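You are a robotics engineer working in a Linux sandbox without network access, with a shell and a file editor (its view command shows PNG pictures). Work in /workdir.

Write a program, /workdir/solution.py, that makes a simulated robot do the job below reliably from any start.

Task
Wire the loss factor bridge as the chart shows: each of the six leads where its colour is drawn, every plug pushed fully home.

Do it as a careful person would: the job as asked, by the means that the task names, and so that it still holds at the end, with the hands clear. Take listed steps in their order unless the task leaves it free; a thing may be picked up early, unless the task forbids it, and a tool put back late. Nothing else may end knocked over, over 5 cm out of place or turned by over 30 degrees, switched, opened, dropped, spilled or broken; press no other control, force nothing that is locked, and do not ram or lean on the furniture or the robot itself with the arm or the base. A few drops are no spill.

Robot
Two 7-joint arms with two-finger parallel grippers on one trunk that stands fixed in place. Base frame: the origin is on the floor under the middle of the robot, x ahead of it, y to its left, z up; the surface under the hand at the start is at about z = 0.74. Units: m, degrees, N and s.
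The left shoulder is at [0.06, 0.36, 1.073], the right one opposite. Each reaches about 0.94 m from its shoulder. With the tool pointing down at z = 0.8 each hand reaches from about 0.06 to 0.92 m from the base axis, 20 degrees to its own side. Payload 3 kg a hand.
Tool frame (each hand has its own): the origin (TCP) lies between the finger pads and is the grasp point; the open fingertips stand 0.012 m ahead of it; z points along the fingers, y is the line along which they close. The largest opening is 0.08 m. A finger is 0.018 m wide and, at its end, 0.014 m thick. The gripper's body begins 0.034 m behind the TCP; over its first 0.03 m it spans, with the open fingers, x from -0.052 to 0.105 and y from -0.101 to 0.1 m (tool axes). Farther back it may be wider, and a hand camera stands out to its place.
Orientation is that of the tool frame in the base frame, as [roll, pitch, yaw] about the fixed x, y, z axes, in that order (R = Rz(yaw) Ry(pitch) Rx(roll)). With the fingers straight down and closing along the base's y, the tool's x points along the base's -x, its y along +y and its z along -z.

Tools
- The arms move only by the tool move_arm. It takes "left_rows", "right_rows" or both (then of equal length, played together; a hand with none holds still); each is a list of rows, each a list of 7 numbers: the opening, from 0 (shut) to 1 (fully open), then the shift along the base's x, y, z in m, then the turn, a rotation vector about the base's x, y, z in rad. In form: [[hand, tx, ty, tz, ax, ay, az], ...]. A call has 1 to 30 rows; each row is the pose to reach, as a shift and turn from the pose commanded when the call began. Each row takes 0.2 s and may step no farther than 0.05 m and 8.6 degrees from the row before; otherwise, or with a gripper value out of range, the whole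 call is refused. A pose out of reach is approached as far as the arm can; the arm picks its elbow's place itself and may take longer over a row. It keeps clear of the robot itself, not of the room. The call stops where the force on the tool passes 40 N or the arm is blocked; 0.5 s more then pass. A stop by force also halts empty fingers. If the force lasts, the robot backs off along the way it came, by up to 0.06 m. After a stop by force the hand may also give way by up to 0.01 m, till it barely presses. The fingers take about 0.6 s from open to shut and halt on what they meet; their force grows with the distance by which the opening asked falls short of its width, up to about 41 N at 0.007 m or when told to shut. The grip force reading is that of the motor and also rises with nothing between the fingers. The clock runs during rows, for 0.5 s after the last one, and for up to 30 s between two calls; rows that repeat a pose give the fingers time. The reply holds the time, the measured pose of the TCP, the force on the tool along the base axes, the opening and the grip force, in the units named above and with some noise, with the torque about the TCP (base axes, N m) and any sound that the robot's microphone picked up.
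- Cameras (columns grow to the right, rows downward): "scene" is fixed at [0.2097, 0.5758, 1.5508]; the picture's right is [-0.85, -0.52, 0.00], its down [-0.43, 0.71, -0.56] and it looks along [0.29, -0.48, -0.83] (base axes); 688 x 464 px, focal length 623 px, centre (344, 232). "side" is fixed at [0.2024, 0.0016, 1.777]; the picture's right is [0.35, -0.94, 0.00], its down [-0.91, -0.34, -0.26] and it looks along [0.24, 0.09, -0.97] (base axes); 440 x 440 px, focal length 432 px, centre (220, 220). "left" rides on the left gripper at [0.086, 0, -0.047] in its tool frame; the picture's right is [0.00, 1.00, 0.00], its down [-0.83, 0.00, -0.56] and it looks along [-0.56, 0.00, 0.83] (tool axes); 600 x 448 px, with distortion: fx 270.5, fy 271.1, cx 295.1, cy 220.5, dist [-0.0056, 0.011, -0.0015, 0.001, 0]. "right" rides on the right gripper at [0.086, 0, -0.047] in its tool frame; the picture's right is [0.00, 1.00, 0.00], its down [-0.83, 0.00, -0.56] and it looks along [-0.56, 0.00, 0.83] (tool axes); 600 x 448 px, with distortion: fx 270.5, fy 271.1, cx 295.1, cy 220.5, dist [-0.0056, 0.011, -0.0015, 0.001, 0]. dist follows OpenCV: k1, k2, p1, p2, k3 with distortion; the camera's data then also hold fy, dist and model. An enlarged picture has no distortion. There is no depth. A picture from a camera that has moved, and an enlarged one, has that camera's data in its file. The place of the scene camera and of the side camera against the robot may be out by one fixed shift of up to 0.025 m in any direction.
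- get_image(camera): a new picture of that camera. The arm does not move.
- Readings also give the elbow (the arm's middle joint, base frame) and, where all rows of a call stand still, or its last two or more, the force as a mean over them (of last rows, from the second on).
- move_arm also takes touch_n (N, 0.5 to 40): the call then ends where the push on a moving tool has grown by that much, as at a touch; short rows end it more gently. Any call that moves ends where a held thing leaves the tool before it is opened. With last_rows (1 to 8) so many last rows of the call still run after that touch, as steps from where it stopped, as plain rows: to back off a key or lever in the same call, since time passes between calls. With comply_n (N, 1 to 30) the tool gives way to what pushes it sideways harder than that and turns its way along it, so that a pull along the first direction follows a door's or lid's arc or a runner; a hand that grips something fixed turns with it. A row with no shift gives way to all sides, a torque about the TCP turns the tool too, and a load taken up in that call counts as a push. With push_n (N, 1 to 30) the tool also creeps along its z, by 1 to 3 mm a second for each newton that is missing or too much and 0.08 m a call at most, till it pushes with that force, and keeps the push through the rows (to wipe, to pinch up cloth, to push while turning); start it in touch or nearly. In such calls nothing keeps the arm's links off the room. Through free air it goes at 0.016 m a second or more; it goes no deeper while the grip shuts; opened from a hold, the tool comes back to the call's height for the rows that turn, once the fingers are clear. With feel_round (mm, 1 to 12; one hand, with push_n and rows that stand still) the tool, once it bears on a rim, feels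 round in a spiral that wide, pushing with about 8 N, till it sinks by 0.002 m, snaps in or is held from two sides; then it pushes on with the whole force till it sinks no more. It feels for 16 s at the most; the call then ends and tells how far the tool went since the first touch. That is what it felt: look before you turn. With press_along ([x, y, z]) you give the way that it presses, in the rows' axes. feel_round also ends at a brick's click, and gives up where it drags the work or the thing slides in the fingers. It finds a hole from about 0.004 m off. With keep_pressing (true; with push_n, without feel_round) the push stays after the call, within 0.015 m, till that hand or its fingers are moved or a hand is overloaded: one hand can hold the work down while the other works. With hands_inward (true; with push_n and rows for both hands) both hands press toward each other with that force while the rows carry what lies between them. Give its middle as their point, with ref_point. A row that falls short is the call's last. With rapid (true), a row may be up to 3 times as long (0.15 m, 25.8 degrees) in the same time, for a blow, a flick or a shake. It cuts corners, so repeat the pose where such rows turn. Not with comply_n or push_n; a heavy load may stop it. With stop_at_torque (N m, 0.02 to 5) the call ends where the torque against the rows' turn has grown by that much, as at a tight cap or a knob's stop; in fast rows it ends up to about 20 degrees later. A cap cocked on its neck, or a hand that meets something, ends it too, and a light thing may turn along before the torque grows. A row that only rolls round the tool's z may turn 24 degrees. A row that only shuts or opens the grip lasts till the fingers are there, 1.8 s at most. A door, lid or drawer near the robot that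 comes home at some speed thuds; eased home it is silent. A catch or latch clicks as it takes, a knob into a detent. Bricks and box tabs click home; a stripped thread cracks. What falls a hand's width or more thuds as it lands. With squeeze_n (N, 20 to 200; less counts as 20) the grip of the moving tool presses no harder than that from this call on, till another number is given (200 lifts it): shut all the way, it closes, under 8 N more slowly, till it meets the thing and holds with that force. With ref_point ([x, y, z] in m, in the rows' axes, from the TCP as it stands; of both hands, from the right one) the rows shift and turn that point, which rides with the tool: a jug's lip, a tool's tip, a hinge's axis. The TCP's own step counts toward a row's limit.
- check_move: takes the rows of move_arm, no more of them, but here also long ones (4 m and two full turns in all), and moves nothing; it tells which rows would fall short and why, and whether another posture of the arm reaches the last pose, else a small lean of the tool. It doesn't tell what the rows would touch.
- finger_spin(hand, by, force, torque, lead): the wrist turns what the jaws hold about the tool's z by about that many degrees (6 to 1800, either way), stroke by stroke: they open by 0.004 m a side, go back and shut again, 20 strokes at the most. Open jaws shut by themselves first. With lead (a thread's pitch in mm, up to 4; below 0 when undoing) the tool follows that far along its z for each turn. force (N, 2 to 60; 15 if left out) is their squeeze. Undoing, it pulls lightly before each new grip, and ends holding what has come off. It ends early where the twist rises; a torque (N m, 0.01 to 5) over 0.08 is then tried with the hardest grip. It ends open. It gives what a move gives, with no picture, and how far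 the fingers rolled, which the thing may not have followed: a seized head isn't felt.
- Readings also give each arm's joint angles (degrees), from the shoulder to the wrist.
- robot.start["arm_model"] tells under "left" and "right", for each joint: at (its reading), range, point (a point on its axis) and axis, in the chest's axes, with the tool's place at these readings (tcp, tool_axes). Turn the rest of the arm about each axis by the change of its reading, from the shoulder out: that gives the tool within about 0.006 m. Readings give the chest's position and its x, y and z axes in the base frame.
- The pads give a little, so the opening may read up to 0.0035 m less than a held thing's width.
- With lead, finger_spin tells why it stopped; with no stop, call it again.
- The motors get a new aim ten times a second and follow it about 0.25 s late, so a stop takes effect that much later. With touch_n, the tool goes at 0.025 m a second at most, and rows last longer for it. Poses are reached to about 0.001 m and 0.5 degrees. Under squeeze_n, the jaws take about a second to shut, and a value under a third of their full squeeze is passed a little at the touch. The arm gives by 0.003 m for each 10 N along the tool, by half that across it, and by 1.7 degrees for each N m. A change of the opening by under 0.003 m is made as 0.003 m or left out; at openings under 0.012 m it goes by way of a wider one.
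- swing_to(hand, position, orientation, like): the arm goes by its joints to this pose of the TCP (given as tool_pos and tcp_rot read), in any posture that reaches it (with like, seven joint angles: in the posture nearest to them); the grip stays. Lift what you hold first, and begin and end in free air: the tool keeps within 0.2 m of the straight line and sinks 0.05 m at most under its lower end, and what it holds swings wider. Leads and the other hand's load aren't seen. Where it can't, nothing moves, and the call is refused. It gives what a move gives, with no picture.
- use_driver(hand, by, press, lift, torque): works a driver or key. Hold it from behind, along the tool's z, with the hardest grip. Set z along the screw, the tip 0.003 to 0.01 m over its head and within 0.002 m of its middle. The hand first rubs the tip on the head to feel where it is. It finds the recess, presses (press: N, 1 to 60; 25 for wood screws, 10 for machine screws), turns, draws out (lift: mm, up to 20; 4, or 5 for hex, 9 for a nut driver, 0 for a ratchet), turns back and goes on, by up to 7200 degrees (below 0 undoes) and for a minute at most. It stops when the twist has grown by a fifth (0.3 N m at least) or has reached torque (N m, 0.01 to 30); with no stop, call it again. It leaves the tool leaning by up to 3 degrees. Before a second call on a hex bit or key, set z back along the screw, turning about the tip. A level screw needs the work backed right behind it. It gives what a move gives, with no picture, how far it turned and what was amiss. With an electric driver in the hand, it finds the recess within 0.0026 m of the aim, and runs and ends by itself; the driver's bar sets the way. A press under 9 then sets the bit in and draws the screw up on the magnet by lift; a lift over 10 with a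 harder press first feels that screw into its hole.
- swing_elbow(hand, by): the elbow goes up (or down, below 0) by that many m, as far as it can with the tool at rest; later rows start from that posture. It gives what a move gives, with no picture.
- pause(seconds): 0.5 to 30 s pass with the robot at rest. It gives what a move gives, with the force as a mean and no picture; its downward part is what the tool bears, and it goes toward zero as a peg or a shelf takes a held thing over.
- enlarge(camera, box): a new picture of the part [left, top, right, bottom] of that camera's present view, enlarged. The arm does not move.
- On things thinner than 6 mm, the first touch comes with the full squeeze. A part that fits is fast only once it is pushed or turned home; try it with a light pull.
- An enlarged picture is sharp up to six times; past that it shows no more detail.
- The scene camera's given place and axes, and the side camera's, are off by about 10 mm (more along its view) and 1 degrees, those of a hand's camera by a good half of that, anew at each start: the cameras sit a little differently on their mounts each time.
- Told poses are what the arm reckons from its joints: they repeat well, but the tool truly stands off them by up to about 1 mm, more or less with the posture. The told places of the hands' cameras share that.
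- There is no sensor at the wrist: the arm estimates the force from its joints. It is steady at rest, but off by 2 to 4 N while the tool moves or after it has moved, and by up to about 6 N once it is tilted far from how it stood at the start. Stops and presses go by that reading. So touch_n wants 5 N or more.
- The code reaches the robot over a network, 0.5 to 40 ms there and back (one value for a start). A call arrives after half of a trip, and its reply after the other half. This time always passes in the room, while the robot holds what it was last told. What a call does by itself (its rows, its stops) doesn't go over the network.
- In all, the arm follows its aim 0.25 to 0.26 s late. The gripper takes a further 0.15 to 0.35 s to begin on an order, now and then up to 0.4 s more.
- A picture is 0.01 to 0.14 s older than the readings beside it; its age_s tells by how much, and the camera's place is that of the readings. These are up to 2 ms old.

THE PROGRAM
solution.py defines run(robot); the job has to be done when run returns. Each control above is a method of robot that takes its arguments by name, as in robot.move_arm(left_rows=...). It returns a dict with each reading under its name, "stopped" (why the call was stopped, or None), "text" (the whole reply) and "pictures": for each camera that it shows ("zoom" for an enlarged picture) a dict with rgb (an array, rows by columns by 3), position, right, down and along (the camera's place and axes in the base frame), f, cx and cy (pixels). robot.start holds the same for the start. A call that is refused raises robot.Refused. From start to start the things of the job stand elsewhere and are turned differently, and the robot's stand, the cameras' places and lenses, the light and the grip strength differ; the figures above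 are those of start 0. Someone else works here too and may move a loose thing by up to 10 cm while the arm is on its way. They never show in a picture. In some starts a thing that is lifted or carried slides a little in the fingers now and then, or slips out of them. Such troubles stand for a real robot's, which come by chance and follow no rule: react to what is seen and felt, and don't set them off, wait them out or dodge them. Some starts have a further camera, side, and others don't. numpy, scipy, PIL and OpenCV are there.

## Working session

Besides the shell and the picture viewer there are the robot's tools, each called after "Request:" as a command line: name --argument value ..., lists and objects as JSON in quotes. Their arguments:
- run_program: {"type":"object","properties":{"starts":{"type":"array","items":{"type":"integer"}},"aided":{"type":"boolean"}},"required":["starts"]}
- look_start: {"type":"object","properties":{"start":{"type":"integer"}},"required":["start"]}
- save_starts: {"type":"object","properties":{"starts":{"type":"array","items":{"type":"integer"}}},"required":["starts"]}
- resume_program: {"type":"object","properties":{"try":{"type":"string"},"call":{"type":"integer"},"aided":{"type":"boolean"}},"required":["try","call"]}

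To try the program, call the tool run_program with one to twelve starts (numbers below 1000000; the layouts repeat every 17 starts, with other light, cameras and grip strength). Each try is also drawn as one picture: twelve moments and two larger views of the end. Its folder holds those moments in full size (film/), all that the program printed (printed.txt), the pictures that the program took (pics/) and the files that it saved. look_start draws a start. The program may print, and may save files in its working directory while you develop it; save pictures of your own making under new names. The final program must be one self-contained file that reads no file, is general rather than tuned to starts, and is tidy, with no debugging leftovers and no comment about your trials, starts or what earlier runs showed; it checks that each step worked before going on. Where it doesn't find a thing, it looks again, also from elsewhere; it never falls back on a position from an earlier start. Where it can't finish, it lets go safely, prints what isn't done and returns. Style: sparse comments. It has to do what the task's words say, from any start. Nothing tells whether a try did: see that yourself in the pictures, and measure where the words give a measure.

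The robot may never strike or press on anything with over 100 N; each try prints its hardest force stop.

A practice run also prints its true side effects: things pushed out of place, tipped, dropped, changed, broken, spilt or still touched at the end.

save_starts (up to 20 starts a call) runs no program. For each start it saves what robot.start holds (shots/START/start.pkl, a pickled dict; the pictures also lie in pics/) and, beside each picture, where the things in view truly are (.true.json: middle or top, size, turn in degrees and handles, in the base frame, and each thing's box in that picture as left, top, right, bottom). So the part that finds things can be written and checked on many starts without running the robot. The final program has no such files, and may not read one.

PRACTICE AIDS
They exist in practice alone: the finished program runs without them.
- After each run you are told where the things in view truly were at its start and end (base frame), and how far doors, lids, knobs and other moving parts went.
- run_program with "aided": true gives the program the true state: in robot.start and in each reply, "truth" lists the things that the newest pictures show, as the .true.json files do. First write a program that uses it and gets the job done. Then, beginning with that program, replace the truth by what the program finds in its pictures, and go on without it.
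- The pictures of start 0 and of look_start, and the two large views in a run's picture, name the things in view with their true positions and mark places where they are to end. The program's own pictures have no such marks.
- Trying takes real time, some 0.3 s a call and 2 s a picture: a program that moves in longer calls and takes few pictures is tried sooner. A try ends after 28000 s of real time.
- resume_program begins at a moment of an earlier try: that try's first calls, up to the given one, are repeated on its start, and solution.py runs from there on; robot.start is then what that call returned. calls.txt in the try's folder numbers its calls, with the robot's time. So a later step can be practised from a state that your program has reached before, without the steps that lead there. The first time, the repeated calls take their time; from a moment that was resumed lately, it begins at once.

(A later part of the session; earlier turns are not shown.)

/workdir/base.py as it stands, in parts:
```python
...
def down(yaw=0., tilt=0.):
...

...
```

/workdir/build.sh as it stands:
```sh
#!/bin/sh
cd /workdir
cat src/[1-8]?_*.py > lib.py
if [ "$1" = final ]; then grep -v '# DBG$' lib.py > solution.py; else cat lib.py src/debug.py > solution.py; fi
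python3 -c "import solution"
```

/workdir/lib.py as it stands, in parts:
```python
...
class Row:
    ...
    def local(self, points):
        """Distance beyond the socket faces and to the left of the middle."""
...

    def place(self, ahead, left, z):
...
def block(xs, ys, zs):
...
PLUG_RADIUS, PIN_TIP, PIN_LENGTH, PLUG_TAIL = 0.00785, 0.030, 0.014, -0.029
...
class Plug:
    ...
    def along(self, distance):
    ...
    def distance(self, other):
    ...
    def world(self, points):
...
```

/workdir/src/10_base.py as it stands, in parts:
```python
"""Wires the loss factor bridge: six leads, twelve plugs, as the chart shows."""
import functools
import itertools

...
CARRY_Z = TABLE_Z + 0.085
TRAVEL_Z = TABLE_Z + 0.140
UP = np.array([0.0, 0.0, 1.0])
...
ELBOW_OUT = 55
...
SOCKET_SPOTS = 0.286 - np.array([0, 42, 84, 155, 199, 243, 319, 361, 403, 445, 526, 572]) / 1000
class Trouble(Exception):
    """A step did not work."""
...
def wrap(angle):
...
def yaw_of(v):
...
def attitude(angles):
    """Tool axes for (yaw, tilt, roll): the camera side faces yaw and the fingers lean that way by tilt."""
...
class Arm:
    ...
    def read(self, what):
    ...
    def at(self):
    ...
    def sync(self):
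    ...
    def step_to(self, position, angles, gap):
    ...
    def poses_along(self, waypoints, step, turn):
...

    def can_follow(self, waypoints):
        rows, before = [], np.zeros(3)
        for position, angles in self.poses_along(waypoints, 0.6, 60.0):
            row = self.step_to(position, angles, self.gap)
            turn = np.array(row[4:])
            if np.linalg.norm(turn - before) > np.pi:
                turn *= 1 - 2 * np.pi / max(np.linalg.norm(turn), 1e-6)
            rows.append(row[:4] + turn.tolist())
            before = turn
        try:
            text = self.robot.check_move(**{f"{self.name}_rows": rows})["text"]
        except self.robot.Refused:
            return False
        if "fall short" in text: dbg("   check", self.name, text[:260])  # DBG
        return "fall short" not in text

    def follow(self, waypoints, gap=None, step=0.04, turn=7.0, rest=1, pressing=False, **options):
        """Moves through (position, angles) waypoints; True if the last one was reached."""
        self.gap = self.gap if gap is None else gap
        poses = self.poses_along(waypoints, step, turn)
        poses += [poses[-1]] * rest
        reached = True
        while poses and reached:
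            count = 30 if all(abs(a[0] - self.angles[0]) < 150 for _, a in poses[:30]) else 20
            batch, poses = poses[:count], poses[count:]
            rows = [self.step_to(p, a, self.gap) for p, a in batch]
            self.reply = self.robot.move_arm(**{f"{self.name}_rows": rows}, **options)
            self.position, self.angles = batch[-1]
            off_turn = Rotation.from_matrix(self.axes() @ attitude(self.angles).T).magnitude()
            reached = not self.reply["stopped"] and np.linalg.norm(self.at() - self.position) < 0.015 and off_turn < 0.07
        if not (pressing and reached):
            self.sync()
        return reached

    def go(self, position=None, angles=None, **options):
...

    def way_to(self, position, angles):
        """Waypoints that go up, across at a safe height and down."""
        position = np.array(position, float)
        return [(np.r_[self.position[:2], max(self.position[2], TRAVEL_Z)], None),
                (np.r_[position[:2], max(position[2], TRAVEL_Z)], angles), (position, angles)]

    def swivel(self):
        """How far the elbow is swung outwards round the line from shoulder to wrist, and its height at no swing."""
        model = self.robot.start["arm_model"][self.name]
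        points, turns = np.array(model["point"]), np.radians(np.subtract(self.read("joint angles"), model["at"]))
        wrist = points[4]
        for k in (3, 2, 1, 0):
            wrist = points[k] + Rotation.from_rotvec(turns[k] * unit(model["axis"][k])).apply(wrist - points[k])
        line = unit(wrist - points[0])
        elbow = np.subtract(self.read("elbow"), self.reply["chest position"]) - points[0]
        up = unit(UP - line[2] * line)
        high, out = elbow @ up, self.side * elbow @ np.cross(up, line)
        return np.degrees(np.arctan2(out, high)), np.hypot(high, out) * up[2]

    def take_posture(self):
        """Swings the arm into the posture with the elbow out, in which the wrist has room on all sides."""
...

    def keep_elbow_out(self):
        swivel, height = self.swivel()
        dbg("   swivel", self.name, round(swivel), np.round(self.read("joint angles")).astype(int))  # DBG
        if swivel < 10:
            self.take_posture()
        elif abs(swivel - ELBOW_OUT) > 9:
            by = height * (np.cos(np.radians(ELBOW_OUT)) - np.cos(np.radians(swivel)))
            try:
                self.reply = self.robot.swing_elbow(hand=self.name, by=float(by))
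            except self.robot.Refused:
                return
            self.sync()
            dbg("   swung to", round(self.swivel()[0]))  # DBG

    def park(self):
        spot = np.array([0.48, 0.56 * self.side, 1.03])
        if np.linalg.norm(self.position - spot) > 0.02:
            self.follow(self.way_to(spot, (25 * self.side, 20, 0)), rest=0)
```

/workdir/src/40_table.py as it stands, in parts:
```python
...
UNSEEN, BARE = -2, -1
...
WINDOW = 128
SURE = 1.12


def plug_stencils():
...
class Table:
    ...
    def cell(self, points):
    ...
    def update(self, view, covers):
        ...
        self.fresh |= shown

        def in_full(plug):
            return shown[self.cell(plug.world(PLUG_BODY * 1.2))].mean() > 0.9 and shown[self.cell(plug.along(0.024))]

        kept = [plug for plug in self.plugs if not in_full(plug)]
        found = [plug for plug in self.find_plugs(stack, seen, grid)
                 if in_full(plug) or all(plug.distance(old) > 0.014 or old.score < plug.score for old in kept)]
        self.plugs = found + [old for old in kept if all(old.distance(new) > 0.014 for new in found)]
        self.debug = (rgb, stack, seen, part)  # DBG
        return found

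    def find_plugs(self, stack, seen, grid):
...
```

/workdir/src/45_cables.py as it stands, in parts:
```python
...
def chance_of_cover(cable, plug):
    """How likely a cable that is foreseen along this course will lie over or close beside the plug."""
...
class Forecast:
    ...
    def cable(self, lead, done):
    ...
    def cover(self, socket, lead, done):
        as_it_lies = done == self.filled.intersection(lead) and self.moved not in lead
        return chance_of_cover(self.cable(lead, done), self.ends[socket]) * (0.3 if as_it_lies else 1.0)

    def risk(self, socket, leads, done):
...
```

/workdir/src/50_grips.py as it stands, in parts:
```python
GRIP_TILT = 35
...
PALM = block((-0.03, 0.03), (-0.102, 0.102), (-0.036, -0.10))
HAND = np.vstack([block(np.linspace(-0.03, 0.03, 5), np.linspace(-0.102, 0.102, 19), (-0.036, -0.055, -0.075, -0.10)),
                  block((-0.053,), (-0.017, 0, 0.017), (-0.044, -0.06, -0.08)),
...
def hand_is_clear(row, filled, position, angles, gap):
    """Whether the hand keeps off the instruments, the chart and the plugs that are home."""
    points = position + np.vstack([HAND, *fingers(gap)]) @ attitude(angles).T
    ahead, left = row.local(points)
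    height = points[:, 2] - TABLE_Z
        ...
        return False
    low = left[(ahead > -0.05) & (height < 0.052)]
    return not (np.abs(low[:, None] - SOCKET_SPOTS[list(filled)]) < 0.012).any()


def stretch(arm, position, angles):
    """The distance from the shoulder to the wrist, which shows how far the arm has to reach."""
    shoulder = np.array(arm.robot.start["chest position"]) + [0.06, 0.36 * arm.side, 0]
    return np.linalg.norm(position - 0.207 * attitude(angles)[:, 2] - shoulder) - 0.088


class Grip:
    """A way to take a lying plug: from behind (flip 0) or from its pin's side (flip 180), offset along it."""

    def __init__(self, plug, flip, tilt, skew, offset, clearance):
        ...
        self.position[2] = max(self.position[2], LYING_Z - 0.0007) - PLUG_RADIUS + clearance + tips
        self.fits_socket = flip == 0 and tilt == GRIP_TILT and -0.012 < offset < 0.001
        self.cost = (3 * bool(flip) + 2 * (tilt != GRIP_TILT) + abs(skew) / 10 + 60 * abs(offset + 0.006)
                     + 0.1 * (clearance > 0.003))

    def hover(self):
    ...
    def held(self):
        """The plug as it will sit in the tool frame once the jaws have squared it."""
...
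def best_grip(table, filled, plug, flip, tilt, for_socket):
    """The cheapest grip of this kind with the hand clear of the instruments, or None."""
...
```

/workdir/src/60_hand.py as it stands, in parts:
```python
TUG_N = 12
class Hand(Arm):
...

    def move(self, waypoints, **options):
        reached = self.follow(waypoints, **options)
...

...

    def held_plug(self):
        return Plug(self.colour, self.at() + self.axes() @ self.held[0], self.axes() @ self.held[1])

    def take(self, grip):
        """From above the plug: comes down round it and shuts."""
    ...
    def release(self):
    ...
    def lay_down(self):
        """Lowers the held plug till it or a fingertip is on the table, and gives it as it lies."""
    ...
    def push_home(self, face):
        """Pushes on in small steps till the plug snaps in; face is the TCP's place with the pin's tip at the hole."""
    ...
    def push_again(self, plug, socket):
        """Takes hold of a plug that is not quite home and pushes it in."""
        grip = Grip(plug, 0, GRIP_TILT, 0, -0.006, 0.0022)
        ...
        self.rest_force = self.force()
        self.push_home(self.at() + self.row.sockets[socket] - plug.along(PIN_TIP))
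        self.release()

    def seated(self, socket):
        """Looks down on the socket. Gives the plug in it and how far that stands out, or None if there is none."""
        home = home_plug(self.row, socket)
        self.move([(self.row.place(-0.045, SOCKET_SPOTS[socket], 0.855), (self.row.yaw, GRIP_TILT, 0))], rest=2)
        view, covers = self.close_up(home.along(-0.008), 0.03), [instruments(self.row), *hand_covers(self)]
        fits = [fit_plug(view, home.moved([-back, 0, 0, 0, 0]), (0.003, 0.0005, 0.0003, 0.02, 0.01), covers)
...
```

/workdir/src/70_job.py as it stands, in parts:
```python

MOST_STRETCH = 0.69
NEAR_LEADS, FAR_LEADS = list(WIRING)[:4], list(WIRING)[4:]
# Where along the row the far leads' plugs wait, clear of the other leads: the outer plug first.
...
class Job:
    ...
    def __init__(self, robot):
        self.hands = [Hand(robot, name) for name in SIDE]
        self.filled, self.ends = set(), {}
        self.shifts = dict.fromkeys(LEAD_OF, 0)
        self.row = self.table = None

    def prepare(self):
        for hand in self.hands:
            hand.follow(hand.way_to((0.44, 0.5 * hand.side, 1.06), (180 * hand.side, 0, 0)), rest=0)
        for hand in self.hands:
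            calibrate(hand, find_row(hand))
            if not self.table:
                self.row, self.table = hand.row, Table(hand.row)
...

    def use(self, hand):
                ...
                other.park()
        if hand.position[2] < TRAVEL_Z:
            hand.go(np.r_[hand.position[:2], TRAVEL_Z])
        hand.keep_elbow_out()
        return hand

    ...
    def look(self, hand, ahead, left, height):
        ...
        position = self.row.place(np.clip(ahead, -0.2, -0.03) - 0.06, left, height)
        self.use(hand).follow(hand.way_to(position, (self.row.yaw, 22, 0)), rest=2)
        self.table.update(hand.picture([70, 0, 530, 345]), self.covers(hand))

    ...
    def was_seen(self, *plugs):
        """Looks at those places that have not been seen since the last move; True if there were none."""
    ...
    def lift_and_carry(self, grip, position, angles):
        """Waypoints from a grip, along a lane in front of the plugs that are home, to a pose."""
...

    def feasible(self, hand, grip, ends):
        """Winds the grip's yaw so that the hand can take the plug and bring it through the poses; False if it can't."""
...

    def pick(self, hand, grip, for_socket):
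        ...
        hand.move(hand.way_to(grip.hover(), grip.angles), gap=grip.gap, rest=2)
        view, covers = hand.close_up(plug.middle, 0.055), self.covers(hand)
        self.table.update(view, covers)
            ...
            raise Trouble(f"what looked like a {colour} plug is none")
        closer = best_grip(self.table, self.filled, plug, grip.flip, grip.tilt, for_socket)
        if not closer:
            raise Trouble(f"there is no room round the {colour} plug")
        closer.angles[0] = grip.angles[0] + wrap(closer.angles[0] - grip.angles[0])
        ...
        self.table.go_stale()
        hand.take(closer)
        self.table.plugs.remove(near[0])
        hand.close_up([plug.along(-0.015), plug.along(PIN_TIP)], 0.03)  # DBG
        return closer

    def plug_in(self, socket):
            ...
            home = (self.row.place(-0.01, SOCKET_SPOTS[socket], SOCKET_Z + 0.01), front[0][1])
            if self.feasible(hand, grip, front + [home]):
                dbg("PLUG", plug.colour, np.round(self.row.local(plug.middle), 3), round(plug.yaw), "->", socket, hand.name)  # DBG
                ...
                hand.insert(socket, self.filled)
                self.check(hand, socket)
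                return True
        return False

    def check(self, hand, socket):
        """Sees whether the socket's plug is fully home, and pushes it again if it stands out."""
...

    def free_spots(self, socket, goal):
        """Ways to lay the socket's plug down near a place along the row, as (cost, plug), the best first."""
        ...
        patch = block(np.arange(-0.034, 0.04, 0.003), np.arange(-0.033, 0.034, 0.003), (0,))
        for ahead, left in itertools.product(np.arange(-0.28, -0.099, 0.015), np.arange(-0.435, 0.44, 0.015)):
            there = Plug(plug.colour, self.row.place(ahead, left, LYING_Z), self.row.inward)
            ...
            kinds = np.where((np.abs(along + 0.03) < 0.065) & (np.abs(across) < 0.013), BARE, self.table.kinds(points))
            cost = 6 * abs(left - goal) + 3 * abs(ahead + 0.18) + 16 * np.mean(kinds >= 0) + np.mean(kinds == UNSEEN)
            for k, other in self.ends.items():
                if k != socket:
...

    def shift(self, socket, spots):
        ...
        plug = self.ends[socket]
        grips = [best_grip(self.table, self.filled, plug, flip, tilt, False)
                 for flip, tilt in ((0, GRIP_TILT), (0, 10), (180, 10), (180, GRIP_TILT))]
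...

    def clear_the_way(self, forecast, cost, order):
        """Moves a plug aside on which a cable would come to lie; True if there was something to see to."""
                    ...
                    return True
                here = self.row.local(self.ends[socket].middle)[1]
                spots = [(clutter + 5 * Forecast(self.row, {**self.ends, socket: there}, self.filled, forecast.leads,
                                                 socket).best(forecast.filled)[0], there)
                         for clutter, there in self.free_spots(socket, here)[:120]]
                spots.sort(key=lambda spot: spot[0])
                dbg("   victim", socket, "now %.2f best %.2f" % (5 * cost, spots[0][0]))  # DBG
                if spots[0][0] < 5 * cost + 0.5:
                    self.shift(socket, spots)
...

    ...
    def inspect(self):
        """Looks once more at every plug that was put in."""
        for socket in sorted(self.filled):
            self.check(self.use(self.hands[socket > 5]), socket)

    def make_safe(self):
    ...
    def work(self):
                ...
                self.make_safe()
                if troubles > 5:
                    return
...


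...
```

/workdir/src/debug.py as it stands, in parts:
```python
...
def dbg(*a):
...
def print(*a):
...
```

```bash
cd /workdir && cat > ed.py <<'E'
def sub(path, old, new):
    path='/workdir/src/'+path
    s=open(path).read()
    assert s.count(old)==1, (path, s.count(old), old)
    open(path,'w').write(s.replace(old,new))
def between(path, start, end, new):
    """replace from the start marker up to (not including) the end marker (None = end of file)"""
    path='/workdir/src/'+path
    s=open(path).read()
    assert s.count(start)==1,(path,s.count(start),start)
    a=s.index(start); b=len(s) if end is None else s.index(end,a+1)
    open(path,'w').write(s[:a]+new+s[b:])
E
python3 - <<'E'
from ed import *
p='10_base.py'
between(p,'    def can_follow','    def follow','''    def can_reach(self, position, angles):
        rows = [self.step_to(position, angles, self.gap)]
        text = self.robot.check_move(**{f"{self.name}_rows": rows})["text"]
        if "fall short" in text: dbg("   check", self.name, text[:260])  # DBG
        return "fall short" not in text

''')
between(p,'    def keep_elbow_out',None,'''    def keep_elbow_out(self):
        swivel, height = self.swivel()
        if swivel > 3 and abs(swivel - ELBOW_OUT) > 12:
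            by = height * (np.cos(np.radians(ELBOW_OUT)) - np.cos(np.radians(swivel)))
            with contextlib.suppress(self.robot.Refused):
                self.reply = self.robot.swing_elbow(hand=self.name, by=float(by))
                self.sync()

    def travel(self, waypoints, rest=0, **options):
        """Follows the waypoints in short stages and keeps the elbow out; True if the last one was reached."""
        stages = self.poses_along(waypoints, 0.12, 30.0)
        for stage in stages:
            self.keep_elbow_out()
            if not self.follow([stage], rest=rest if stage is stages[-1] else 0, **options):
                return False
        return True

    def park(self):
        spot = np.array([0.48, 0.56 * self.side, 1.03])
        if np.linalg.norm(self.position - spot) > 0.02:
            self.travel(self.way_to(spot, (25 * self.side, 20, 0)))
''')
sub(p,'import functools\n','import contextlib\nimport functools\n')
between(p,'    def way_to','    def swivel','''    def way_to(self, position, angles):
        """Waypoints that go up, across at a safe height and down."""
        position = np.array(position, float)
        way = [(np.r_[self.position[:2], TRAVEL_Z], None)] if self.position[2] < TRAVEL_Z - 0.005 else []
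        if position[2] < TRAVEL_Z:
            way.append((np.r_[position[:2], TRAVEL_Z], (angles[0], min(angles[1], 20), angles[2])))
        return way + [(position, angles)]

''')

p='40_table.py'
between(p,'        def in_full(plug):','        self.plugs = found','''        def share_shown(plug):
            return shown[self.cell(plug.world(PLUG_PLAN))].mean()

        kept = [plug for plug in self.plugs if share_shown(plug) < 0.95]
        found = [plug for plug in self.find_plugs(stack, seen, grid) if share_shown(plug) >= 0.95
                 or (share_shown(plug) > 0.8 and all(plug.distance(old) > 0.014 or old.score < plug.score for old in kept))]
''')
sub(p,'SURE = 1.12\n','SURE = 1.12\nPLUG_PLAN = block(np.arange(-0.022, 0.027, 0.004), (-0.009, -0.003, 0.003, 0.009), (0,))\n')

p='50_grips.py'
between(p,'    low = left[','\n\ndef stretch','''    low = left[height < np.select([ahead > -0.042, ahead > -0.07], [0.052, 0.044], -1.0)]
    return not (np.abs(low[:, None] - SOCKET_SPOTS[list(filled)]) < 0.012).any()
''')
sub(p,'np.linspace(-0.03, 0.03, 5), np.linspace(-0.102, 0.102, 19)','np.linspace(-0.03, 0.03, 9), np.linspace(-0.102, 0.102, 19)')
sub(p,'''class Grip:''','''def in_reach(arm, position, angles):
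    """Whether the arm, with its elbow out, can hold the tool like this."""
    bearing = yaw_of(position - shoulder_of(arm))
    return (0.17 < stretch(arm, position, angles) < 0.69 and position[1] * arm.side > -0.3
            and -65 < (angles[0] - bearing) * arm.side < 270)


class Grip:''')
between(p,'def stretch','\n\ndef in_reach','''def shoulder_of(arm):
    return np.add(arm.robot.start["chest position"], arm.robot.start["arm_model"][arm.name]["point"][0])


def stretch(arm, position, angles):
    """The distance from the shoulder to the wrist, which shows how far the arm has to reach."""
    return np.linalg.norm(position - 0.207 * attitude(angles)[:, 2] - shoulder_of(arm)) - 0.088
''')
sub(p,'''        self.fits_socket = flip == 0 and tilt == GRIP_TILT and -0.012 < offset < 0.001
''','')
sub(p,'2 * (tilt != GRIP_TILT)','(GRIP_TILT - tilt) / 20')

p='45_cables.py'
sub(p,'''        return chance_of_cover(self.cable(lead, done), self.ends[socket]) * (0.3 if as_it_lies else 1.0)
''','''        grip = Grip(self.ends[socket], 0, GRIP_TILT, 0, -0.006, 0.0022)
        if done and self.row.local(grip.position)[0] > -0.1 and not hand_is_clear(self.row, done, grip.position, grip.angles, grip.gap):
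            return max(0.5, chance_of_cover(self.cable(lead, done), self.ends[socket]))
        return chance_of_cover(self.cable(lead, done), self.ends[socket]) * (0.3 if as_it_lies else 1.0)
''')

p='60_hand.py'
between(p,'    def move(self','    def held_plug','''    def confirm(self, reached):
        if self.held and self.read("finger_gap") < 0.010:
            self.held = None
            raise Trouble(f"the {self.colour} plug slipped out of the {self.name} hand")
        if not reached:
            raise Trouble(f"the {self.name} arm did not get through: {self.reply['stopped'] or 'out of reach'}")

    def move(self, waypoints, **options):
        self.confirm(self.follow(waypoints, **options))

    def carry(self, waypoints):
        """Moves slowly, and stops where a cable holds the hand back."""
        self.confirm(self.travel(waypoints, step=0.03, touch_n=TUG_N))

''')
sub(p,'''        self.move([(self.row.place(-0.045, SOCKET_SPOTS[socket], 0.855), (self.row.yaw, GRIP_TILT, 0))], rest=2)
''','''        self.confirm(self.travel([(self.row.place(-0.045, SOCKET_SPOTS[socket], 0.855), (self.row.yaw, GRIP_TILT, 0))], rest=2))
''')
sub(p,'''        self.push_home(self.at() + self.row.sockets[socket] - plug.along(PIN_TIP))
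        self.release()
''','''        snapped, depth = self.push_home(self.at() + self.row.sockets[socket] - plug.along(PIN_TIP))
        self.release()
        return snapped or depth > PIN_LENGTH - 0.002
''')
sub(p,'"""Takes hold of a plug that is not quite home and pushes it in."""','"""Takes hold of a plug that is not quite home and pushes it in; True if it went all the way."""')

p='70_job.py'
sub(p,'MOST_STRETCH = 0.69\n','')
sub(p,'''        self.filled, self.ends = set(), {}
''','''        self.filled, self.ends, self.failed_grips = {}, {}, []
''')
sub(p,'''        if hand.position[2] < TRAVEL_Z:
            hand.go(np.r_[hand.position[:2], TRAVEL_Z])
        hand.keep_elbow_out()
''','''        if hand.swivel()[0] < 5:
            dbg("   lost posture", hand.name)  # DBG
            hand.take_posture()
''')
sub(p,'self.use(hand).follow(hand.way_to(position, (self.row.yaw, 22, 0)), rest=2)','self.use(hand).travel(hand.way_to(position, (self.row.yaw, 22, 0)), rest=2)')
between(p,'    def feasible','        view, covers = hand.close_up','''    def come_over(self, hand, grip, ends):
        """Brings the hand over the plug; False if it could not take it so, or bring it to the given poses."""
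        grip.angles[0] = (wrap(grip.angles[0] * hand.side - 70) + 70) * hand.side
        if (not all(in_reach(hand, *pose) for pose in [(grip.position, grip.angles), (grip.hover(), grip.angles), *ends])
                or any(grip.plug.distance(plug) < 0.008 and (grip.flip, grip.tilt, hand) == kind for plug, kind in self.failed_grips)):
            return False
        if self.use(hand).travel(hand.way_to(grip.hover(), grip.angles), gap=grip.gap, rest=2):
            hand.keep_elbow_out()
            if hand.can_reach(grip.position, grip.angles):
                return True
        dbg("   cannot come over", hand.name, grip.position, grip.angles, hand.reply["stopped"], np.round(hand.read("joint angles")))  # DBG
        self.failed_grips.append((grip.plug, (grip.flip, grip.tilt, hand)))
        return False

    def pick(self, hand, grip, for_socket):
        """Takes a close look at the plug from above, corrects the grip and takes it."""
        plug, colour = grip.plug, grip.plug.colour
''')
sub(p,'''        closer = best_grip(self.table, self.filled, plug, grip.flip, grip.tilt, for_socket)
''','''        closer = best_grip(self.table, self.filled, plug, grip.flip, grip.tilt, for_socket)
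        self.failed_grips.append((plug, (grip.flip, grip.tilt, hand)))
''')
sub(p,'''        hand.take(closer)
''','''        hand.take(closer)
        self.failed_grips.pop()
''')
sub(p,'if self.feasible(hand, grip, front + [home]):','if self.come_over(hand, grip, front + [home]):')
sub(p,'''                self.check(hand, socket)
''','''                self.check(hand, socket, 0.003)
''')
between(p,'    def check(self','    def free_spots','''    def check(self, hand, socket, allowed):
        """Sees that the socket's plug stands out by no more than is allowed, and pushes it again if it does."""
        self.filled.pop(socket, None)
        for _ in range(3):
            found = hand.seated(socket)
            if not found:
                raise Trouble(f"socket {socket + 1} is empty")
            if found[1] < allowed:
                self.filled[socket] = hand, found[1]
                return
            if hand.push_again(found[0], socket):
                allowed = 0.003
        raise Trouble(f"the plug in socket {socket + 1} does not go home")

''')
sub(p,'np.arange(-0.28, -0.099, 0.015)','np.arange(-0.265, -0.099, 0.015)')
sub(p,'''3 * abs(ahead + 0.18) + 16 * np.mean(kinds >= 0) + np.mean(kinds == UNSEEN)
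''','''4 * abs(ahead + 0.15) + 16 * np.mean(kinds >= 0) + np.mean(kinds == UNSEEN)
            cost += 25 * max(0.23 - stretch(self.hands[int(there.middle[1] < 0)], there.along(-0.045) + 0.07 * UP, (0, GRIP_TILT, 0)), 0)
''')
between(p,'        grips = [best_grip(self.table, self.filled, plug, flip','    def clear_the_way','''        if not self.was_seen(spots[0][1]):
            return
        self.shifts[socket] += 1
        grips = [best_grip(self.table, self.filled, plug, flip, tilt, False)
                 for flip, tilt in ((0, GRIP_TILT), (0, 22), (0, 10), (180, 10), (180, GRIP_TILT))]
        for grip in sorted(filter(None, grips), key=lambda grip: grip.cost):
            for hand in sorted(self.hands, key=lambda hand: -hand.side * (plug.middle + spots[0][1].middle)[1]):
                angles = (self.row.yaw + grip.flip * hand.side, grip.tilt, 0)
                offset = attitude(angles) @ grip.held()[0]
                there = next((there for _, there in spots[:40] if in_reach(hand, there.middle - offset + 0.06 * UP, angles)
                              and hand_is_clear(self.row, self.filled, there.middle - offset, angles, 0.026)), None)
                if there and self.come_over(hand, grip, [(there.middle - offset, angles)]):
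                    dbg("SHIFT", socket, plug.colour, np.round(self.row.local(plug.middle), 3), round(plug.yaw), "->", np.round(self.row.local(there.middle), 3), hand.name)  # DBG
                    grip = self.pick(hand, grip, False)
                    hand.carry(self.lift_and_carry(grip, np.r_[(there.middle - offset)[:2], CARRY_Z], angles))
                    self.table.plugs.append(hand.lay_down())
                    hand.release()
                    return
        raise Trouble(f"a {plug.colour} plug cannot be reached")

''')
sub(p,'''                here = self.row.local(self.ends[socket].middle)[1]
''','''                here = self.row.local(self.ends[socket].middle)[1]
                nearby = [spot for spot in self.free_spots(socket, here) if spot[1].distance(self.ends[socket]) < 0.16]
''')
sub(p,'in self.free_spots(socket, here)[:120]]','in nearby[:120]]')
sub(p,'if spots[0][0] < 5 * cost + 0.5:','if spots and spots[0][0] < 5 * cost + 0.5:')
sub(p,'''        for socket in sorted(self.filled):
            self.check(self.use(self.hands[socket > 5]), socket)
''','''        for hand in self.hands:
            for socket, (by, standing_out) in sorted(self.filled.items(), reverse=hand.side < 0):
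                if by is hand:
                    self.check(self.use(hand), socket, standing_out + 0.0008)
''')
sub(p,'if troubles > 5:','if troubles > 8:')
E
sed -i 's/self.failed_grips.append((plug, (grip.flip, grip.tilt, hand)))/self.failed_grips.append((plug, (grip.flip, grip.tilt, hand)))/' src/70_job.py
./build.sh && grep -n "filled" src/70_job.py | grep -E "\||issuperset|\.add|discard|intersection"
```

```text
222:            if self.shifts[socket] < 2 and min(risk, forecast.risk(socket, [LEAD_OF[first]], forecast.filled | {first})) > 0.2:
258:        far = [lead for lead in far if not self.filled.issuperset(lead)]
```

```bash
cd /workdir && sed -i 's/if not self.filled.issuperset(lead)\]/if any(k not in self.filled for k in lead)]/' src/70_job.py && ./build.sh && cat > sm.py <<'E'
import sys,re,glob
# short summary of dbg logs: sm.py 012 [start]
for f in sorted(glob.glob(f'runs/{sys.argv[1]}_start{sys.argv[2] if len(sys.argv)>2 else "*"}/dbg.txt')):
    out=[]
    for l in open(f):
        m=re.match(r'\[(\d+)\] +(.*)',l)
        if not m: continue
        n,t=m.groups()
        if g:=re.match(r'PLUG \w+ \[ *(\S+) +(\S+) *\] (\S+) -> (\d+) (\w)',t): out.append(f'{n}:P{g[4]}{g[5]}'+(f'({g[3]}°)' if abs(int(g[3]))>45 else ''))
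        elif g:=re.match(r'(SHIFT|PULL) (\d+) \w+ \[ *(\S+) +(\S+) *\] (\S+) -> \[ *(\S+) +(\S+) *\] (\w)',t):
            c=lambda v:round(float(v)*100)
            out.append(f'{n}:{g[1][0]}{"u" if g[1]=="PULL" else ""}{g[2]}{g[8]}({c(g[3])},{c(g[4])},{g[5]}°>{c(g[6])},{c(g[7])})')
        elif t.startswith('search'): out.append('s')
        elif t.startswith('!!') and 'filled' not in t: out.append(f'\n   {n}:{t[:110]}\n  ')
        elif t.startswith(('cannot come','lost posture','REFUSED','no direct','LIFT')): out.append(f'{n}:<{t[:22]}>')
        elif g:=re.match(r'grip (\S+) (\S+) (\S+) .*cost (\S+)',t):
            if float(g[4])>1.5 or g[2]!='35': out.append(f'<g{g[1]}/{g[2]}/{g[3]} c{g[4]}>')
        elif g:=re.match(r'gap (\S+)',t):
            if not 0.0138<float(g[1])<0.0155: out.append(f'<gap{g[1]}>')
        elif t.startswith('real'): out.append(t)
    print(f.split('/')[1],' '.join(out))
E
python3 sm.py 011 0
```

```text
011_start0 50:S9l(-9,38,-15°>-14,42) 67:S11l(-11,32,-15°>-16,34) 95:S2r(-11,10,0°>-28,30) 113:P0l 152:P3l 188:S5r(-13,-5,15°>-18,-6) 210:P6l 244:P5l 283:P2l(95°) 315:P8r 347:P4r 389:P10r(-55°) 424:S1r(-2,-35,15°>-12,-6) 445:P7r 480:P1l 519:S11l(-16,35,5°>-28,3) s s s 574:S9l(-21,34,45°>-26,9) s 605:S11r(-28,3,-30°>-18,-28) 627:P9r(75°) 661:P11r real 1792 sim 1141.5
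```

Request:
run_program --starts '[14,10,4,12,6,9]'

```text
start 14: the program ran to its end; ended at 1231 s after 990 calls; force stops 0; side effects: none; picture: runs/012_start14/film.png
truly, at the start (base frame, m): yellow test lead middle [0.4, 0.41, 0.743]; yellow test plug middle [0.535, 0.362, 0.748], turned -123.0 degrees; yellow test plug middle [0.499, 0.307, 0.748], turned -123.0 degrees; red test lead middle [0.419, 0.267, 0.743]; red test plug middle [0.558, 0.23, 0.748], turned -118.0 degrees; red test plug middle [0.527, 0.172, 0.748], turned -118.0 degrees; black test lead middle [0.49, 0.012, 0.743]; black test plug middle [0.613, 0.085, 0.748], turned -73.0 degrees; black test plug middle [0.633, 0.022, 0.748], turned -73.0 degrees; green test lead middle [0.48, -0.076, 0.743]; green test plug middle [0.614, -0.026, 0.748], turned -83.0 degrees; green test plug middle [0.622, -0.091, 0.748], turned -83.0 degrees; red test lead middle [0.465, -0.219, 0.743]; red test plug middle [0.606, -0.174, 0.748], turned -83.0 degrees; red test plug middle [0.601, -0.24, 0.748], turned -84.0 degrees; blue test lead middle [0.37, -0.31, 0.743]
truly, at the end (base frame, m): yellow test lead middle [0.525, -0.209, 0.758]; yellow test plug middle [0.659, -0.143, 0.78], turned -90.0 degrees; yellow test plug middle [0.661, -0.27, 0.78], turned -90.0 degrees; red test lead middle [0.526, 0.226, 0.756]; red test plug middle [0.66, 0.302, 0.78], turned -90.0 degrees; red test plug middle [0.66, 0.147, 0.78], turned -90.0 degrees; black test lead middle [0.535, 0.098, 0.757]; black test plug middle [0.66, 0.218, 0.78], turned -90.0 degrees; black test plug middle [0.661, -0.017, 0.78], turned -90.0 degrees; green test lead middle [0.528, -0.02, 0.755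]; green test plug middle [0.661, 0.059, 0.78], turned -90.0 degrees; green test plug middle [0.66, -0.101, 0.78], turned -90.0 degrees; red test lead middle [0.552, -0.059, 0.761]; red test plug middle [0.66, 0.103, 0.78], turned -89.0 degrees; red test plug middle [0.66, -0.224, 0.78], turned -91.0 degrees; blue test lead middle [0.551, 0.096, 0.762]
[990] filled [0, 1, 2, 3, 4, 5, 6, 7, 8, 9, 10, 11]

start 10: the program crashed; ended at 266 s after 222 calls; force stops 0; side effects: lf yellow0 lead b is still touched; picture: runs/012_start10/film.png
truly, at the start (base frame, m): yellow test lead middle [0.38, 0.196, 0.743]; yellow test plug middle [0.504, 0.268, 0.748], turned -73.0 degrees; yellow test plug middle [0.522, 0.204, 0.748], turned -72.0 degrees; red test lead middle [0.486, 0.215, 0.744]; red test plug middle [0.628, 0.215, 0.748], turned -104.0 degrees; red test plug middle [0.614, 0.15, 0.748], turned -104.0 degrees; black test lead middle [0.351, -0.026, 0.743]; black test plug middle [0.468, 0.032, 0.75], turned 126.0 degrees; black test plug middle [0.492, -0.021, 0.748], turned 86.0 degrees; green test lead middle [0.504, 0.064, 0.743]; green test plug middle [0.638, 0.015, 0.748], turned -123.0 degrees; green test plug middle [0.602, -0.04, 0.748], turned -123.0 degrees; red test lead middle [0.425, -0.149, 0.743]; red test plug middle [0.568, -0.158, 0.748], turned -106.0 degrees; red test plug middle [0.549, -0.221, 0.748], turned -106.0 degrees; blue test lead middle [0.52, -0.39, 0.743]
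truly, at the end (base frame, m): yellow test lead middle [0.409, 0.319, 0.744]; yellow test plug middle [0.535, 0.436, 0.749], turned -72.0 degrees; yellow test plug middle [0.545, 0.222, 0.748], turned -97.0 degrees; red test lead middle [0.484, 0.319, 0.744]; red test plug middle [0.597, 0.238, 0.748], turned -141.0 degrees; red test plug middle [0.547, 0.184, 0.748], turned -138.0 degrees; black test lead middle [0.351, -0.026, 0.743]; black test plug middle [0.468, 0.032, 0.75], turned 126.0 degrees; black test plug middle [0.492, -0.021, 0.748], turned 86.0 degrees; green test lead middle [0.504, 0.064, 0.743]; green test plug middle [0.638, 0.015, 0.748], turned -123.0 degrees; green test plug middle [0.602, -0.04, 0.748], turned -123.0 degrees; red test lead middle [0.425, -0.149, 0.743]; red test plug middle [0.568, -0.158, 0.748], turned -106.0 degrees; red test plug middle [0.549, -0.221, 0.748], turned -106.0 degrees; blue test lead middle [0.52, -0.39, 0.743]
Traceback (most recent call last):
  File "solution.py", line 1412, in run
    try: _run(_REC[0])
         ~~~~^^^^^^^^^
  File "solution.py", line 1374, in run
    job.work()
    ~~~~~~~~^^
  File "solution.py", line 1365, in work
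    self.step()
    ~~~~~~~~~^^
  File "solution.py", line 1323, in step
    if (self.was_seen(self.ends[socket], self.ends[MATE[socket]]) and not self.clear_the_way(forecast, cost, order)
                                                                          ~~~~~~~~~~~~~~~~~~^^^^^^^^^^^^^^^^^^^^^^^
  File "solution.py", line 1280, in clear_the_way
    self.shift(socket, self.free_spots(socket, goal))
    ~~~~~~~~~~^^^^^^^^^^^^^^^^^^^^^^^^^^^^^^^^^^^^^^^
  File "solution.py", line 1266, in shift
    hand.carry(self.lift_and_carry(grip, np.r_[(there.middle - offset)[:2], CARRY_Z], angles))
               ~~~~~~~~~~~~~~~~~~~^^^^^^^^^^^^^^^^^^^^^^^^^^^^^^^^^^^^^^^^^^^^^^^^^^^^^^^^^^^
  File "solution.py", line 1146, in lift_and_carry
    if covered(self.table, grip.plug, grip.offset + 0.008, 0.02) > 0.08:
       ~~~~~~~^^^^^^^^^^^^^^^^^^^^^^^^^^^^^^^^^^^^^^^^^^^^^^^^^^
  File "solution.py", line 888, in covered
    kinds = table.kinds(plug.world(block(steps, (-0.003, 0, 0.003), (PLUG_RADIUS / 2,))))
                        ~~~~~~~~~~^^^^^^^^^^^^^^^^^^^^^^^^^^^^^^^^^^^^^^^^^^^^^^^^^^^^^^
  File "solution.py", line 459, in world
    return self.middle + points @ np.stack([self.axis, self.across, np.cross(self.axis, self.across)])
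                         ~~~~~~~^~~~~~~~~~~~~~~~~~~~~~~~~~~~~~~~~~~~~~~~~~~~~~~~~~~~~~~~~~~~~~~~~~~~~~
ValueError: matmul: Input operand 1 has a mismatch in its core dimension 0, with gufunc signature (n?,k),(k,m?)->(n?,m?) (size 3 is different from 0)

start 4: the program crashed; ended at 485 s after 384 calls; force stops 0; side effects: lf red1 lead b is still touched; picture: runs/012_start4/film.png
truly, at the start (base frame, m): yellow test lead middle [0.504, 0.42, 0.743]; yellow test plug middle [0.646, 0.438, 0.748], turned -96.0 degrees; yellow test plug middle [0.639, 0.373, 0.748], turned -96.0 degrees; red test lead middle [0.407, 0.169, 0.743]; red test plug middle [0.551, 0.191, 0.748], turned -94.0 degrees; red test plug middle [0.541, 0.124, 0.748], turned -89.0 degrees; black test lead middle [0.51, 0.148, 0.744]; black test plug middle [0.653, 0.14, 0.748], turned -106.0 degrees; black test plug middle [0.634, 0.077, 0.748], turned -99.0 degrees; green test lead middle [0.474, -0.021, 0.744]; green test plug middle [0.618, 0.021, 0.748], turned -86.0 degrees; green test plug middle [0.607, -0.035, 0.748], turned -78.0 degrees; red test lead middle [0.525, -0.107, 0.744]; red test plug middle [0.672, -0.1, 0.748], turned -99.0 degrees; red test plug middle [0.652, -0.163, 0.748], turned -92.0 degrees; blue test lead middle [0.425, -0.154, 0.743]
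truly, at the end (base frame, m): yellow test lead middle [0.455, 0.448, 0.743]; yellow test plug middle [0.601, 0.509, 0.748], turned -74.0 degrees; yellow test plug middle [0.583, 0.411, 0.748], turned -87.0 degrees; red test lead middle [0.525, 0.294, 0.75]; red test plug middle [0.711, 0.352, 0.78], turned -90.0 degrees; red test plug middle [0.565, 0.144, 0.748], turned -111.0 degrees; black test lead middle [0.538, 0.263, 0.744]; black test plug middle [0.628, 0.157, 0.748], turned -156.0 degrees; black test plug middle [0.547, 0.11, 0.749], turned -161.0 degrees; green test lead middle [0.446, -0.04, 0.744]; green test plug middle [0.554, 0.007, 0.748], turned -92.0 degrees; green test plug middle [0.606, -0.036, 0.748], turned -80.0 degrees; red test lead middle [0.525, -0.107, 0.744]; red test plug middle [0.672, -0.1, 0.748], turned -99.0 degrees; red test plug middle [0.652, -0.163, 0.748], turned -92.0 degrees; blue test lead middle [0.448, -0.266, 0.743]
[71] the yellow plug slipped out of the left hand
Traceback (most recent call last):
  File "solution.py", line 1412, in run
    try: _run(_REC[0])
         ~~~~^^^^^^^^^
  File "solution.py", line 1374, in run
    job.work()
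    ~~~~~~~~^^
  File "solution.py", line 1365, in work
    self.step()
    ~~~~~~~~~^^
  File "solution.py", line 1323, in step
    if (self.was_seen(self.ends[socket], self.ends[MATE[socket]]) and not self.clear_the_way(forecast, cost, order)
                                                                          ~~~~~~~~~~~~~~~~~~^^^^^^^^^^^^^^^^^^^^^^^
  File "solution.py", line 1295, in clear_the_way
    self.shift(socket, spots)
    ~~~~~~~~~~^^^^^^^^^^^^^^^
  File "solution.py", line 1266, in shift
    hand.carry(self.lift_and_carry(grip, np.r_[(there.middle - offset)[:2], CARRY_Z], angles))
               ~~~~~~~~~~~~~~~~~~~^^^^^^^^^^^^^^^^^^^^^^^^^^^^^^^^^^^^^^^^^^^^^^^^^^^^^^^^^^^
  File "solution.py", line 1146, in lift_and_carry
    if covered(self.table, grip.plug, grip.offset + 0.008, 0.02) > 0.08:
       ~~~~~~~^^^^^^^^^^^^^^^^^^^^^^^^^^^^^^^^^^^^^^^^^^^^^^^^^^
  File "solution.py", line 888, in covered
    kinds = table.kinds(plug.world(block(steps, (-0.003, 0, 0.003), (PLUG_RADIUS / 2,))))
                        ~~~~~~~~~~^^^^^^^^^^^^^^^^^^^^^^^^^^^^^^^^^^^^^^^^^^^^^^^^^^^^^^
  File "solution.py", line 459, in world
    return self.middle + points @ np.stack([self.axis, self.across, np.cross(self.axis, self.across)])
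                         ~~~~~~~^~~~~~~~~~~~~~~~~~~~~~~~~~~~~~~~~~~~~~~~~~~~~~~~~~~~~~~~~~~~~~~~~~~~~~
ValueError: matmul: Input operand 1 has a mismatch in its core dimension 0, with gufunc signature (n?,k),(k,m?)->(n?,m?) (size 3 is different from 0)

start 12: the program ran to its end; ended at 908 s after 727 calls; force stops 0; side effects: none; picture: runs/012_start12/film.png
truly, at the start (base frame, m): yellow test lead middle [0.503, 0.28, 0.743]; yellow test plug middle [0.611, 0.374, 0.748], turned -62.0 degrees; yellow test plug middle [0.642, 0.315, 0.748], turned -62.0 degrees; red test lead middle [0.394, 0.121, 0.743]; red test plug middle [0.533, 0.159, 0.748], turned -88.0 degrees; red test plug middle [0.535, 0.093, 0.748], turned -88.0 degrees; black test lead middle [0.262, -0.036, 0.743]; black test plug middle [0.413, -0.023, 0.748], turned -98.0 degrees; black test plug middle [0.385, -0.089, 0.748], turned -93.0 degrees; green test lead middle [0.338, -0.085, 0.743]; green test plug middle [0.482, -0.079, 0.748], turned -100.0 degrees; green test plug middle [0.469, -0.143, 0.748], turned -102.0 degrees; red test lead middle [0.356, -0.205, 0.743]; red test plug middle [0.498, -0.186, 0.748], turned -96.0 degrees; red test plug middle [0.492, -0.252, 0.748], turned -96.0 degrees; blue test lead middle [0.402, -0.502, 0.743]
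truly, at the end (base frame, m): yellow test lead middle [0.503, 0.28, 0.743]; yellow test plug middle [0.611, 0.374, 0.748], turned -62.0 degrees; yellow test plug middle [0.642, 0.315, 0.748], turned -62.0 degrees; red test lead middle [0.427, 0.176, 0.756]; red test plug middle [0.56, 0.252, 0.78], turned -90.0 degrees; red test plug middle [0.561, 0.097, 0.78], turned -90.0 degrees; black test lead middle [0.435, 0.05, 0.758]; black test plug middle [0.561, 0.168, 0.78], turned -90.0 degrees; black test plug middle [0.561, -0.067, 0.78], turned -90.0 degrees; green test lead middle [0.426, -0.07, 0.757]; green test plug middle [0.56, 0.009, 0.78], turned -90.0 degrees; green test plug middle [0.559, -0.151, 0.78], turned -90.0 degrees; red test lead middle [0.454, -0.109, 0.757]; red test plug middle [0.56, 0.053, 0.78], turned -89.0 degrees; red test plug middle [0.56, -0.274, 0.78], turned -90.0 degrees; blue test lead middle [0.449, 0.047, 0.763]
[721] a yellow plug cannot be reached
[721] a yellow plug cannot be reached
[721] a yellow plug cannot be reached
[721] a yellow plug cannot be reached
[721] a yellow plug cannot be reached
[721] a yellow plug cannot be reached
[721] a yellow plug cannot be reached
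[721] a yellow plug cannot be reached
[721] a yellow plug cannot be reached
[727] filled [0, 1, 2, 3, 4, 5, 6, 7, 8, 10]

start 6: the program ran to its end; ended at 954 s after 832 calls; force stops 0; side effects: none; picture: runs/012_start6/film.png
truly, at the start (base frame, m): yellow test lead middle [0.328, 0.258, 0.743]; yellow test plug middle [0.471, 0.256, 0.748], turned -104.0 degrees; yellow test plug middle [0.455, 0.193, 0.748], turned -103.0 degrees; red test lead middle [0.396, 0.159, 0.743]; red test plug middle [0.539, 0.168, 0.748], turned -99.0 degrees; red test plug middle [0.528, 0.103, 0.748], turned -100.0 degrees; black test lead middle [0.438, -0.052, 0.743]; black test plug middle [0.552, 0.034, 0.748], turned -66.0 degrees; black test plug middle [0.579, -0.026, 0.748], turned -66.0 degrees; green test lead middle [0.406, -0.202, 0.744]; green test plug middle [0.537, -0.143, 0.748], turned -79.0 degrees; green test plug middle [0.548, -0.206, 0.748], turned -80.0 degrees; red test lead middle [0.385, -0.263, 0.744]; red test plug middle [0.527, -0.252, 0.748], turned -98.0 degrees; red test plug middle [0.519, -0.318, 0.748], turned -99.0 degrees; blue test lead middle [0.411, -0.389, 0.743]
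truly, at the end (base frame, m): yellow test lead middle [0.374, 0.305, 0.743]; yellow test plug middle [0.514, 0.336, 0.748], turned -91.0 degrees; yellow test plug middle [0.513, 0.262, 0.748], turned -96.0 degrees; red test lead middle [0.476, 0.128, 0.757]; red test plug middle [0.611, 0.202, 0.78], turned -90.0 degrees; red test plug middle [0.61, 0.047, 0.779], turned -90.0 degrees; black test lead middle [0.526, 0.039, 0.764]; black test plug middle [0.611, 0.117, 0.78], turned -89.0 degrees; black test plug middle [0.61, -0.076, 0.748], turned -109.0 degrees; green test lead middle [0.479, -0.138, 0.759]; green test plug middle [0.61, -0.04, 0.78], turned -91.0 degrees; green test plug middle [0.611, -0.201, 0.78], turned -90.0 degrees; red test lead middle [0.394, -0.236, 0.744]; red test plug middle [0.526, -0.25, 0.748], turned -121.0 degrees; red test plug middle [0.519, -0.319, 0.748], turned -102.0 degrees; blue test lead middle [0.411, -0.389, 0.743]
[562] the black plug is no longer where it was seen
[574] the black plug is no longer where it was seen
[828] a black plug cannot be reached
[828] a black plug cannot be reached
[828] a black plug cannot be reached
[828] a black plug cannot be reached
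[828] a black plug cannot be reached
[828] a black plug cannot be reached
[828] a black plug cannot be reached
[832] filled [0, 2, 3, 5, 8]

start 9: the program crashed; ended at 246 s after 201 calls; force stops 0; side effects: lf black2 lead a is still touched; picture: runs/012_start9/film.png
truly, at the start (base frame, m): yellow test lead middle [0.447, 0.439, 0.743]; yellow test plug middle [0.585, 0.401, 0.748], turned -119.0 degrees; yellow test plug middle [0.553, 0.343, 0.748], turned -119.0 degrees; red test lead middle [0.436, 0.174, 0.745]; red test plug middle [0.544, 0.257, 0.748], turned -71.0 degrees; red test plug middle [0.582, 0.204, 0.748], turned -66.0 degrees; black test lead middle [0.441, 0.125, 0.744]; black test plug middle [0.577, 0.077, 0.748], turned -120.0 degrees; black test plug middle [0.545, 0.029, 0.748], turned -118.0 degrees; green test lead middle [0.413, -0.053, 0.743]; green test plug middle [0.553, -0.022, 0.748], turned -91.0 degrees; green test plug middle [0.552, -0.088, 0.748], turned -91.0 degrees; red test lead middle [0.4, -0.191, 0.743]; red test plug middle [0.539, -0.158, 0.748], turned -90.0 degrees; red test plug middle [0.539, -0.224, 0.748], turned -90.0 degrees; blue test lead middle [0.484, -0.312, 0.743]
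truly, at the end (base frame, m): yellow test lead middle [0.447, 0.439, 0.743]; yellow test plug middle [0.585, 0.401, 0.748], turned -119.0 degrees; yellow test plug middle [0.553, 0.343, 0.748], turned -119.0 degrees; red test lead middle [0.476, 0.223, 0.758]; red test plug middle [0.61, 0.302, 0.78], turned -90.0 degrees; red test plug middle [0.611, 0.147, 0.78], turned -90.0 degrees; black test lead middle [0.409, 0.147, 0.744]; black test plug middle [0.529, 0.069, 0.748], turned -113.0 degrees; black test plug middle [0.507, 0.06, 0.748], turned -114.0 degrees; green test lead middle [0.413, -0.053, 0.743]; green test plug middle [0.553, -0.022, 0.748], turned -91.0 degrees; green test plug middle [0.552, -0.088, 0.748], turned -91.0 degrees; red test lead middle [0.4, -0.191, 0.743]; red test plug middle [0.539, -0.158, 0.748], turned -90.0 degrees; red test plug middle [0.539, -0.224, 0.748], turned -90.0 degrees; blue test lead middle [0.484, -0.312, 0.743]
Traceback (most recent call last):
  File "solution.py", line 1412, in run
    try: _run(_REC[0])
         ~~~~^^^^^^^^^
  File "solution.py", line 1374, in run
    job.work()
    ~~~~~~~~^^
  File "solution.py", line 1365, in work
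    self.step()
    ~~~~~~~~~^^
  File "solution.py", line 1325, in step
    self.shift(socket, self.free_spots(socket, self.row.local(self.ends[socket].middle)[1]))
    ~~~~~~~~~~^^^^^^^^^^^^^^^^^^^^^^^^^^^^^^^^^^^^^^^^^^^^^^^^^^^^^^^^^^^^^^^^^^^^^^^^^^^^^^
  File "solution.py", line 1266, in shift
    hand.carry(self.lift_and_carry(grip, np.r_[(there.middle - offset)[:2], CARRY_Z], angles))
               ~~~~~~~~~~~~~~~~~~~^^^^^^^^^^^^^^^^^^^^^^^^^^^^^^^^^^^^^^^^^^^^^^^^^^^^^^^^^^^
  File "solution.py", line 1146, in lift_and_carry
    if covered(self.table, grip.plug, grip.offset + 0.008, 0.02) > 0.08:
       ~~~~~~~^^^^^^^^^^^^^^^^^^^^^^^^^^^^^^^^^^^^^^^^^^^^^^^^^^
  File "solution.py", line 888, in covered
    kinds = table.kinds(plug.world(block(steps, (-0.003, 0, 0.003), (PLUG_RADIUS / 2,))))
                        ~~~~~~~~~~^^^^^^^^^^^^^^^^^^^^^^^^^^^^^^^^^^^^^^^^^^^^^^^^^^^^^^
  File "solution.py", line 459, in world
    return self.middle + points @ np.stack([self.axis, self.across, np.cross(self.axis, self.across)])
                         ~~~~~~~^~~~~~~~~~~~~~~~~~~~~~~~~~~~~~~~~~~~~~~~~~~~~~~~~~~~~~~~~~~~~~~~~~~~~~
ValueError: matmul: Input operand 1 has a mismatch in its core dimension 0, with gufunc signature (n?,k),(k,m?)->(n?,m?) (size 3 is different from 0)
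```

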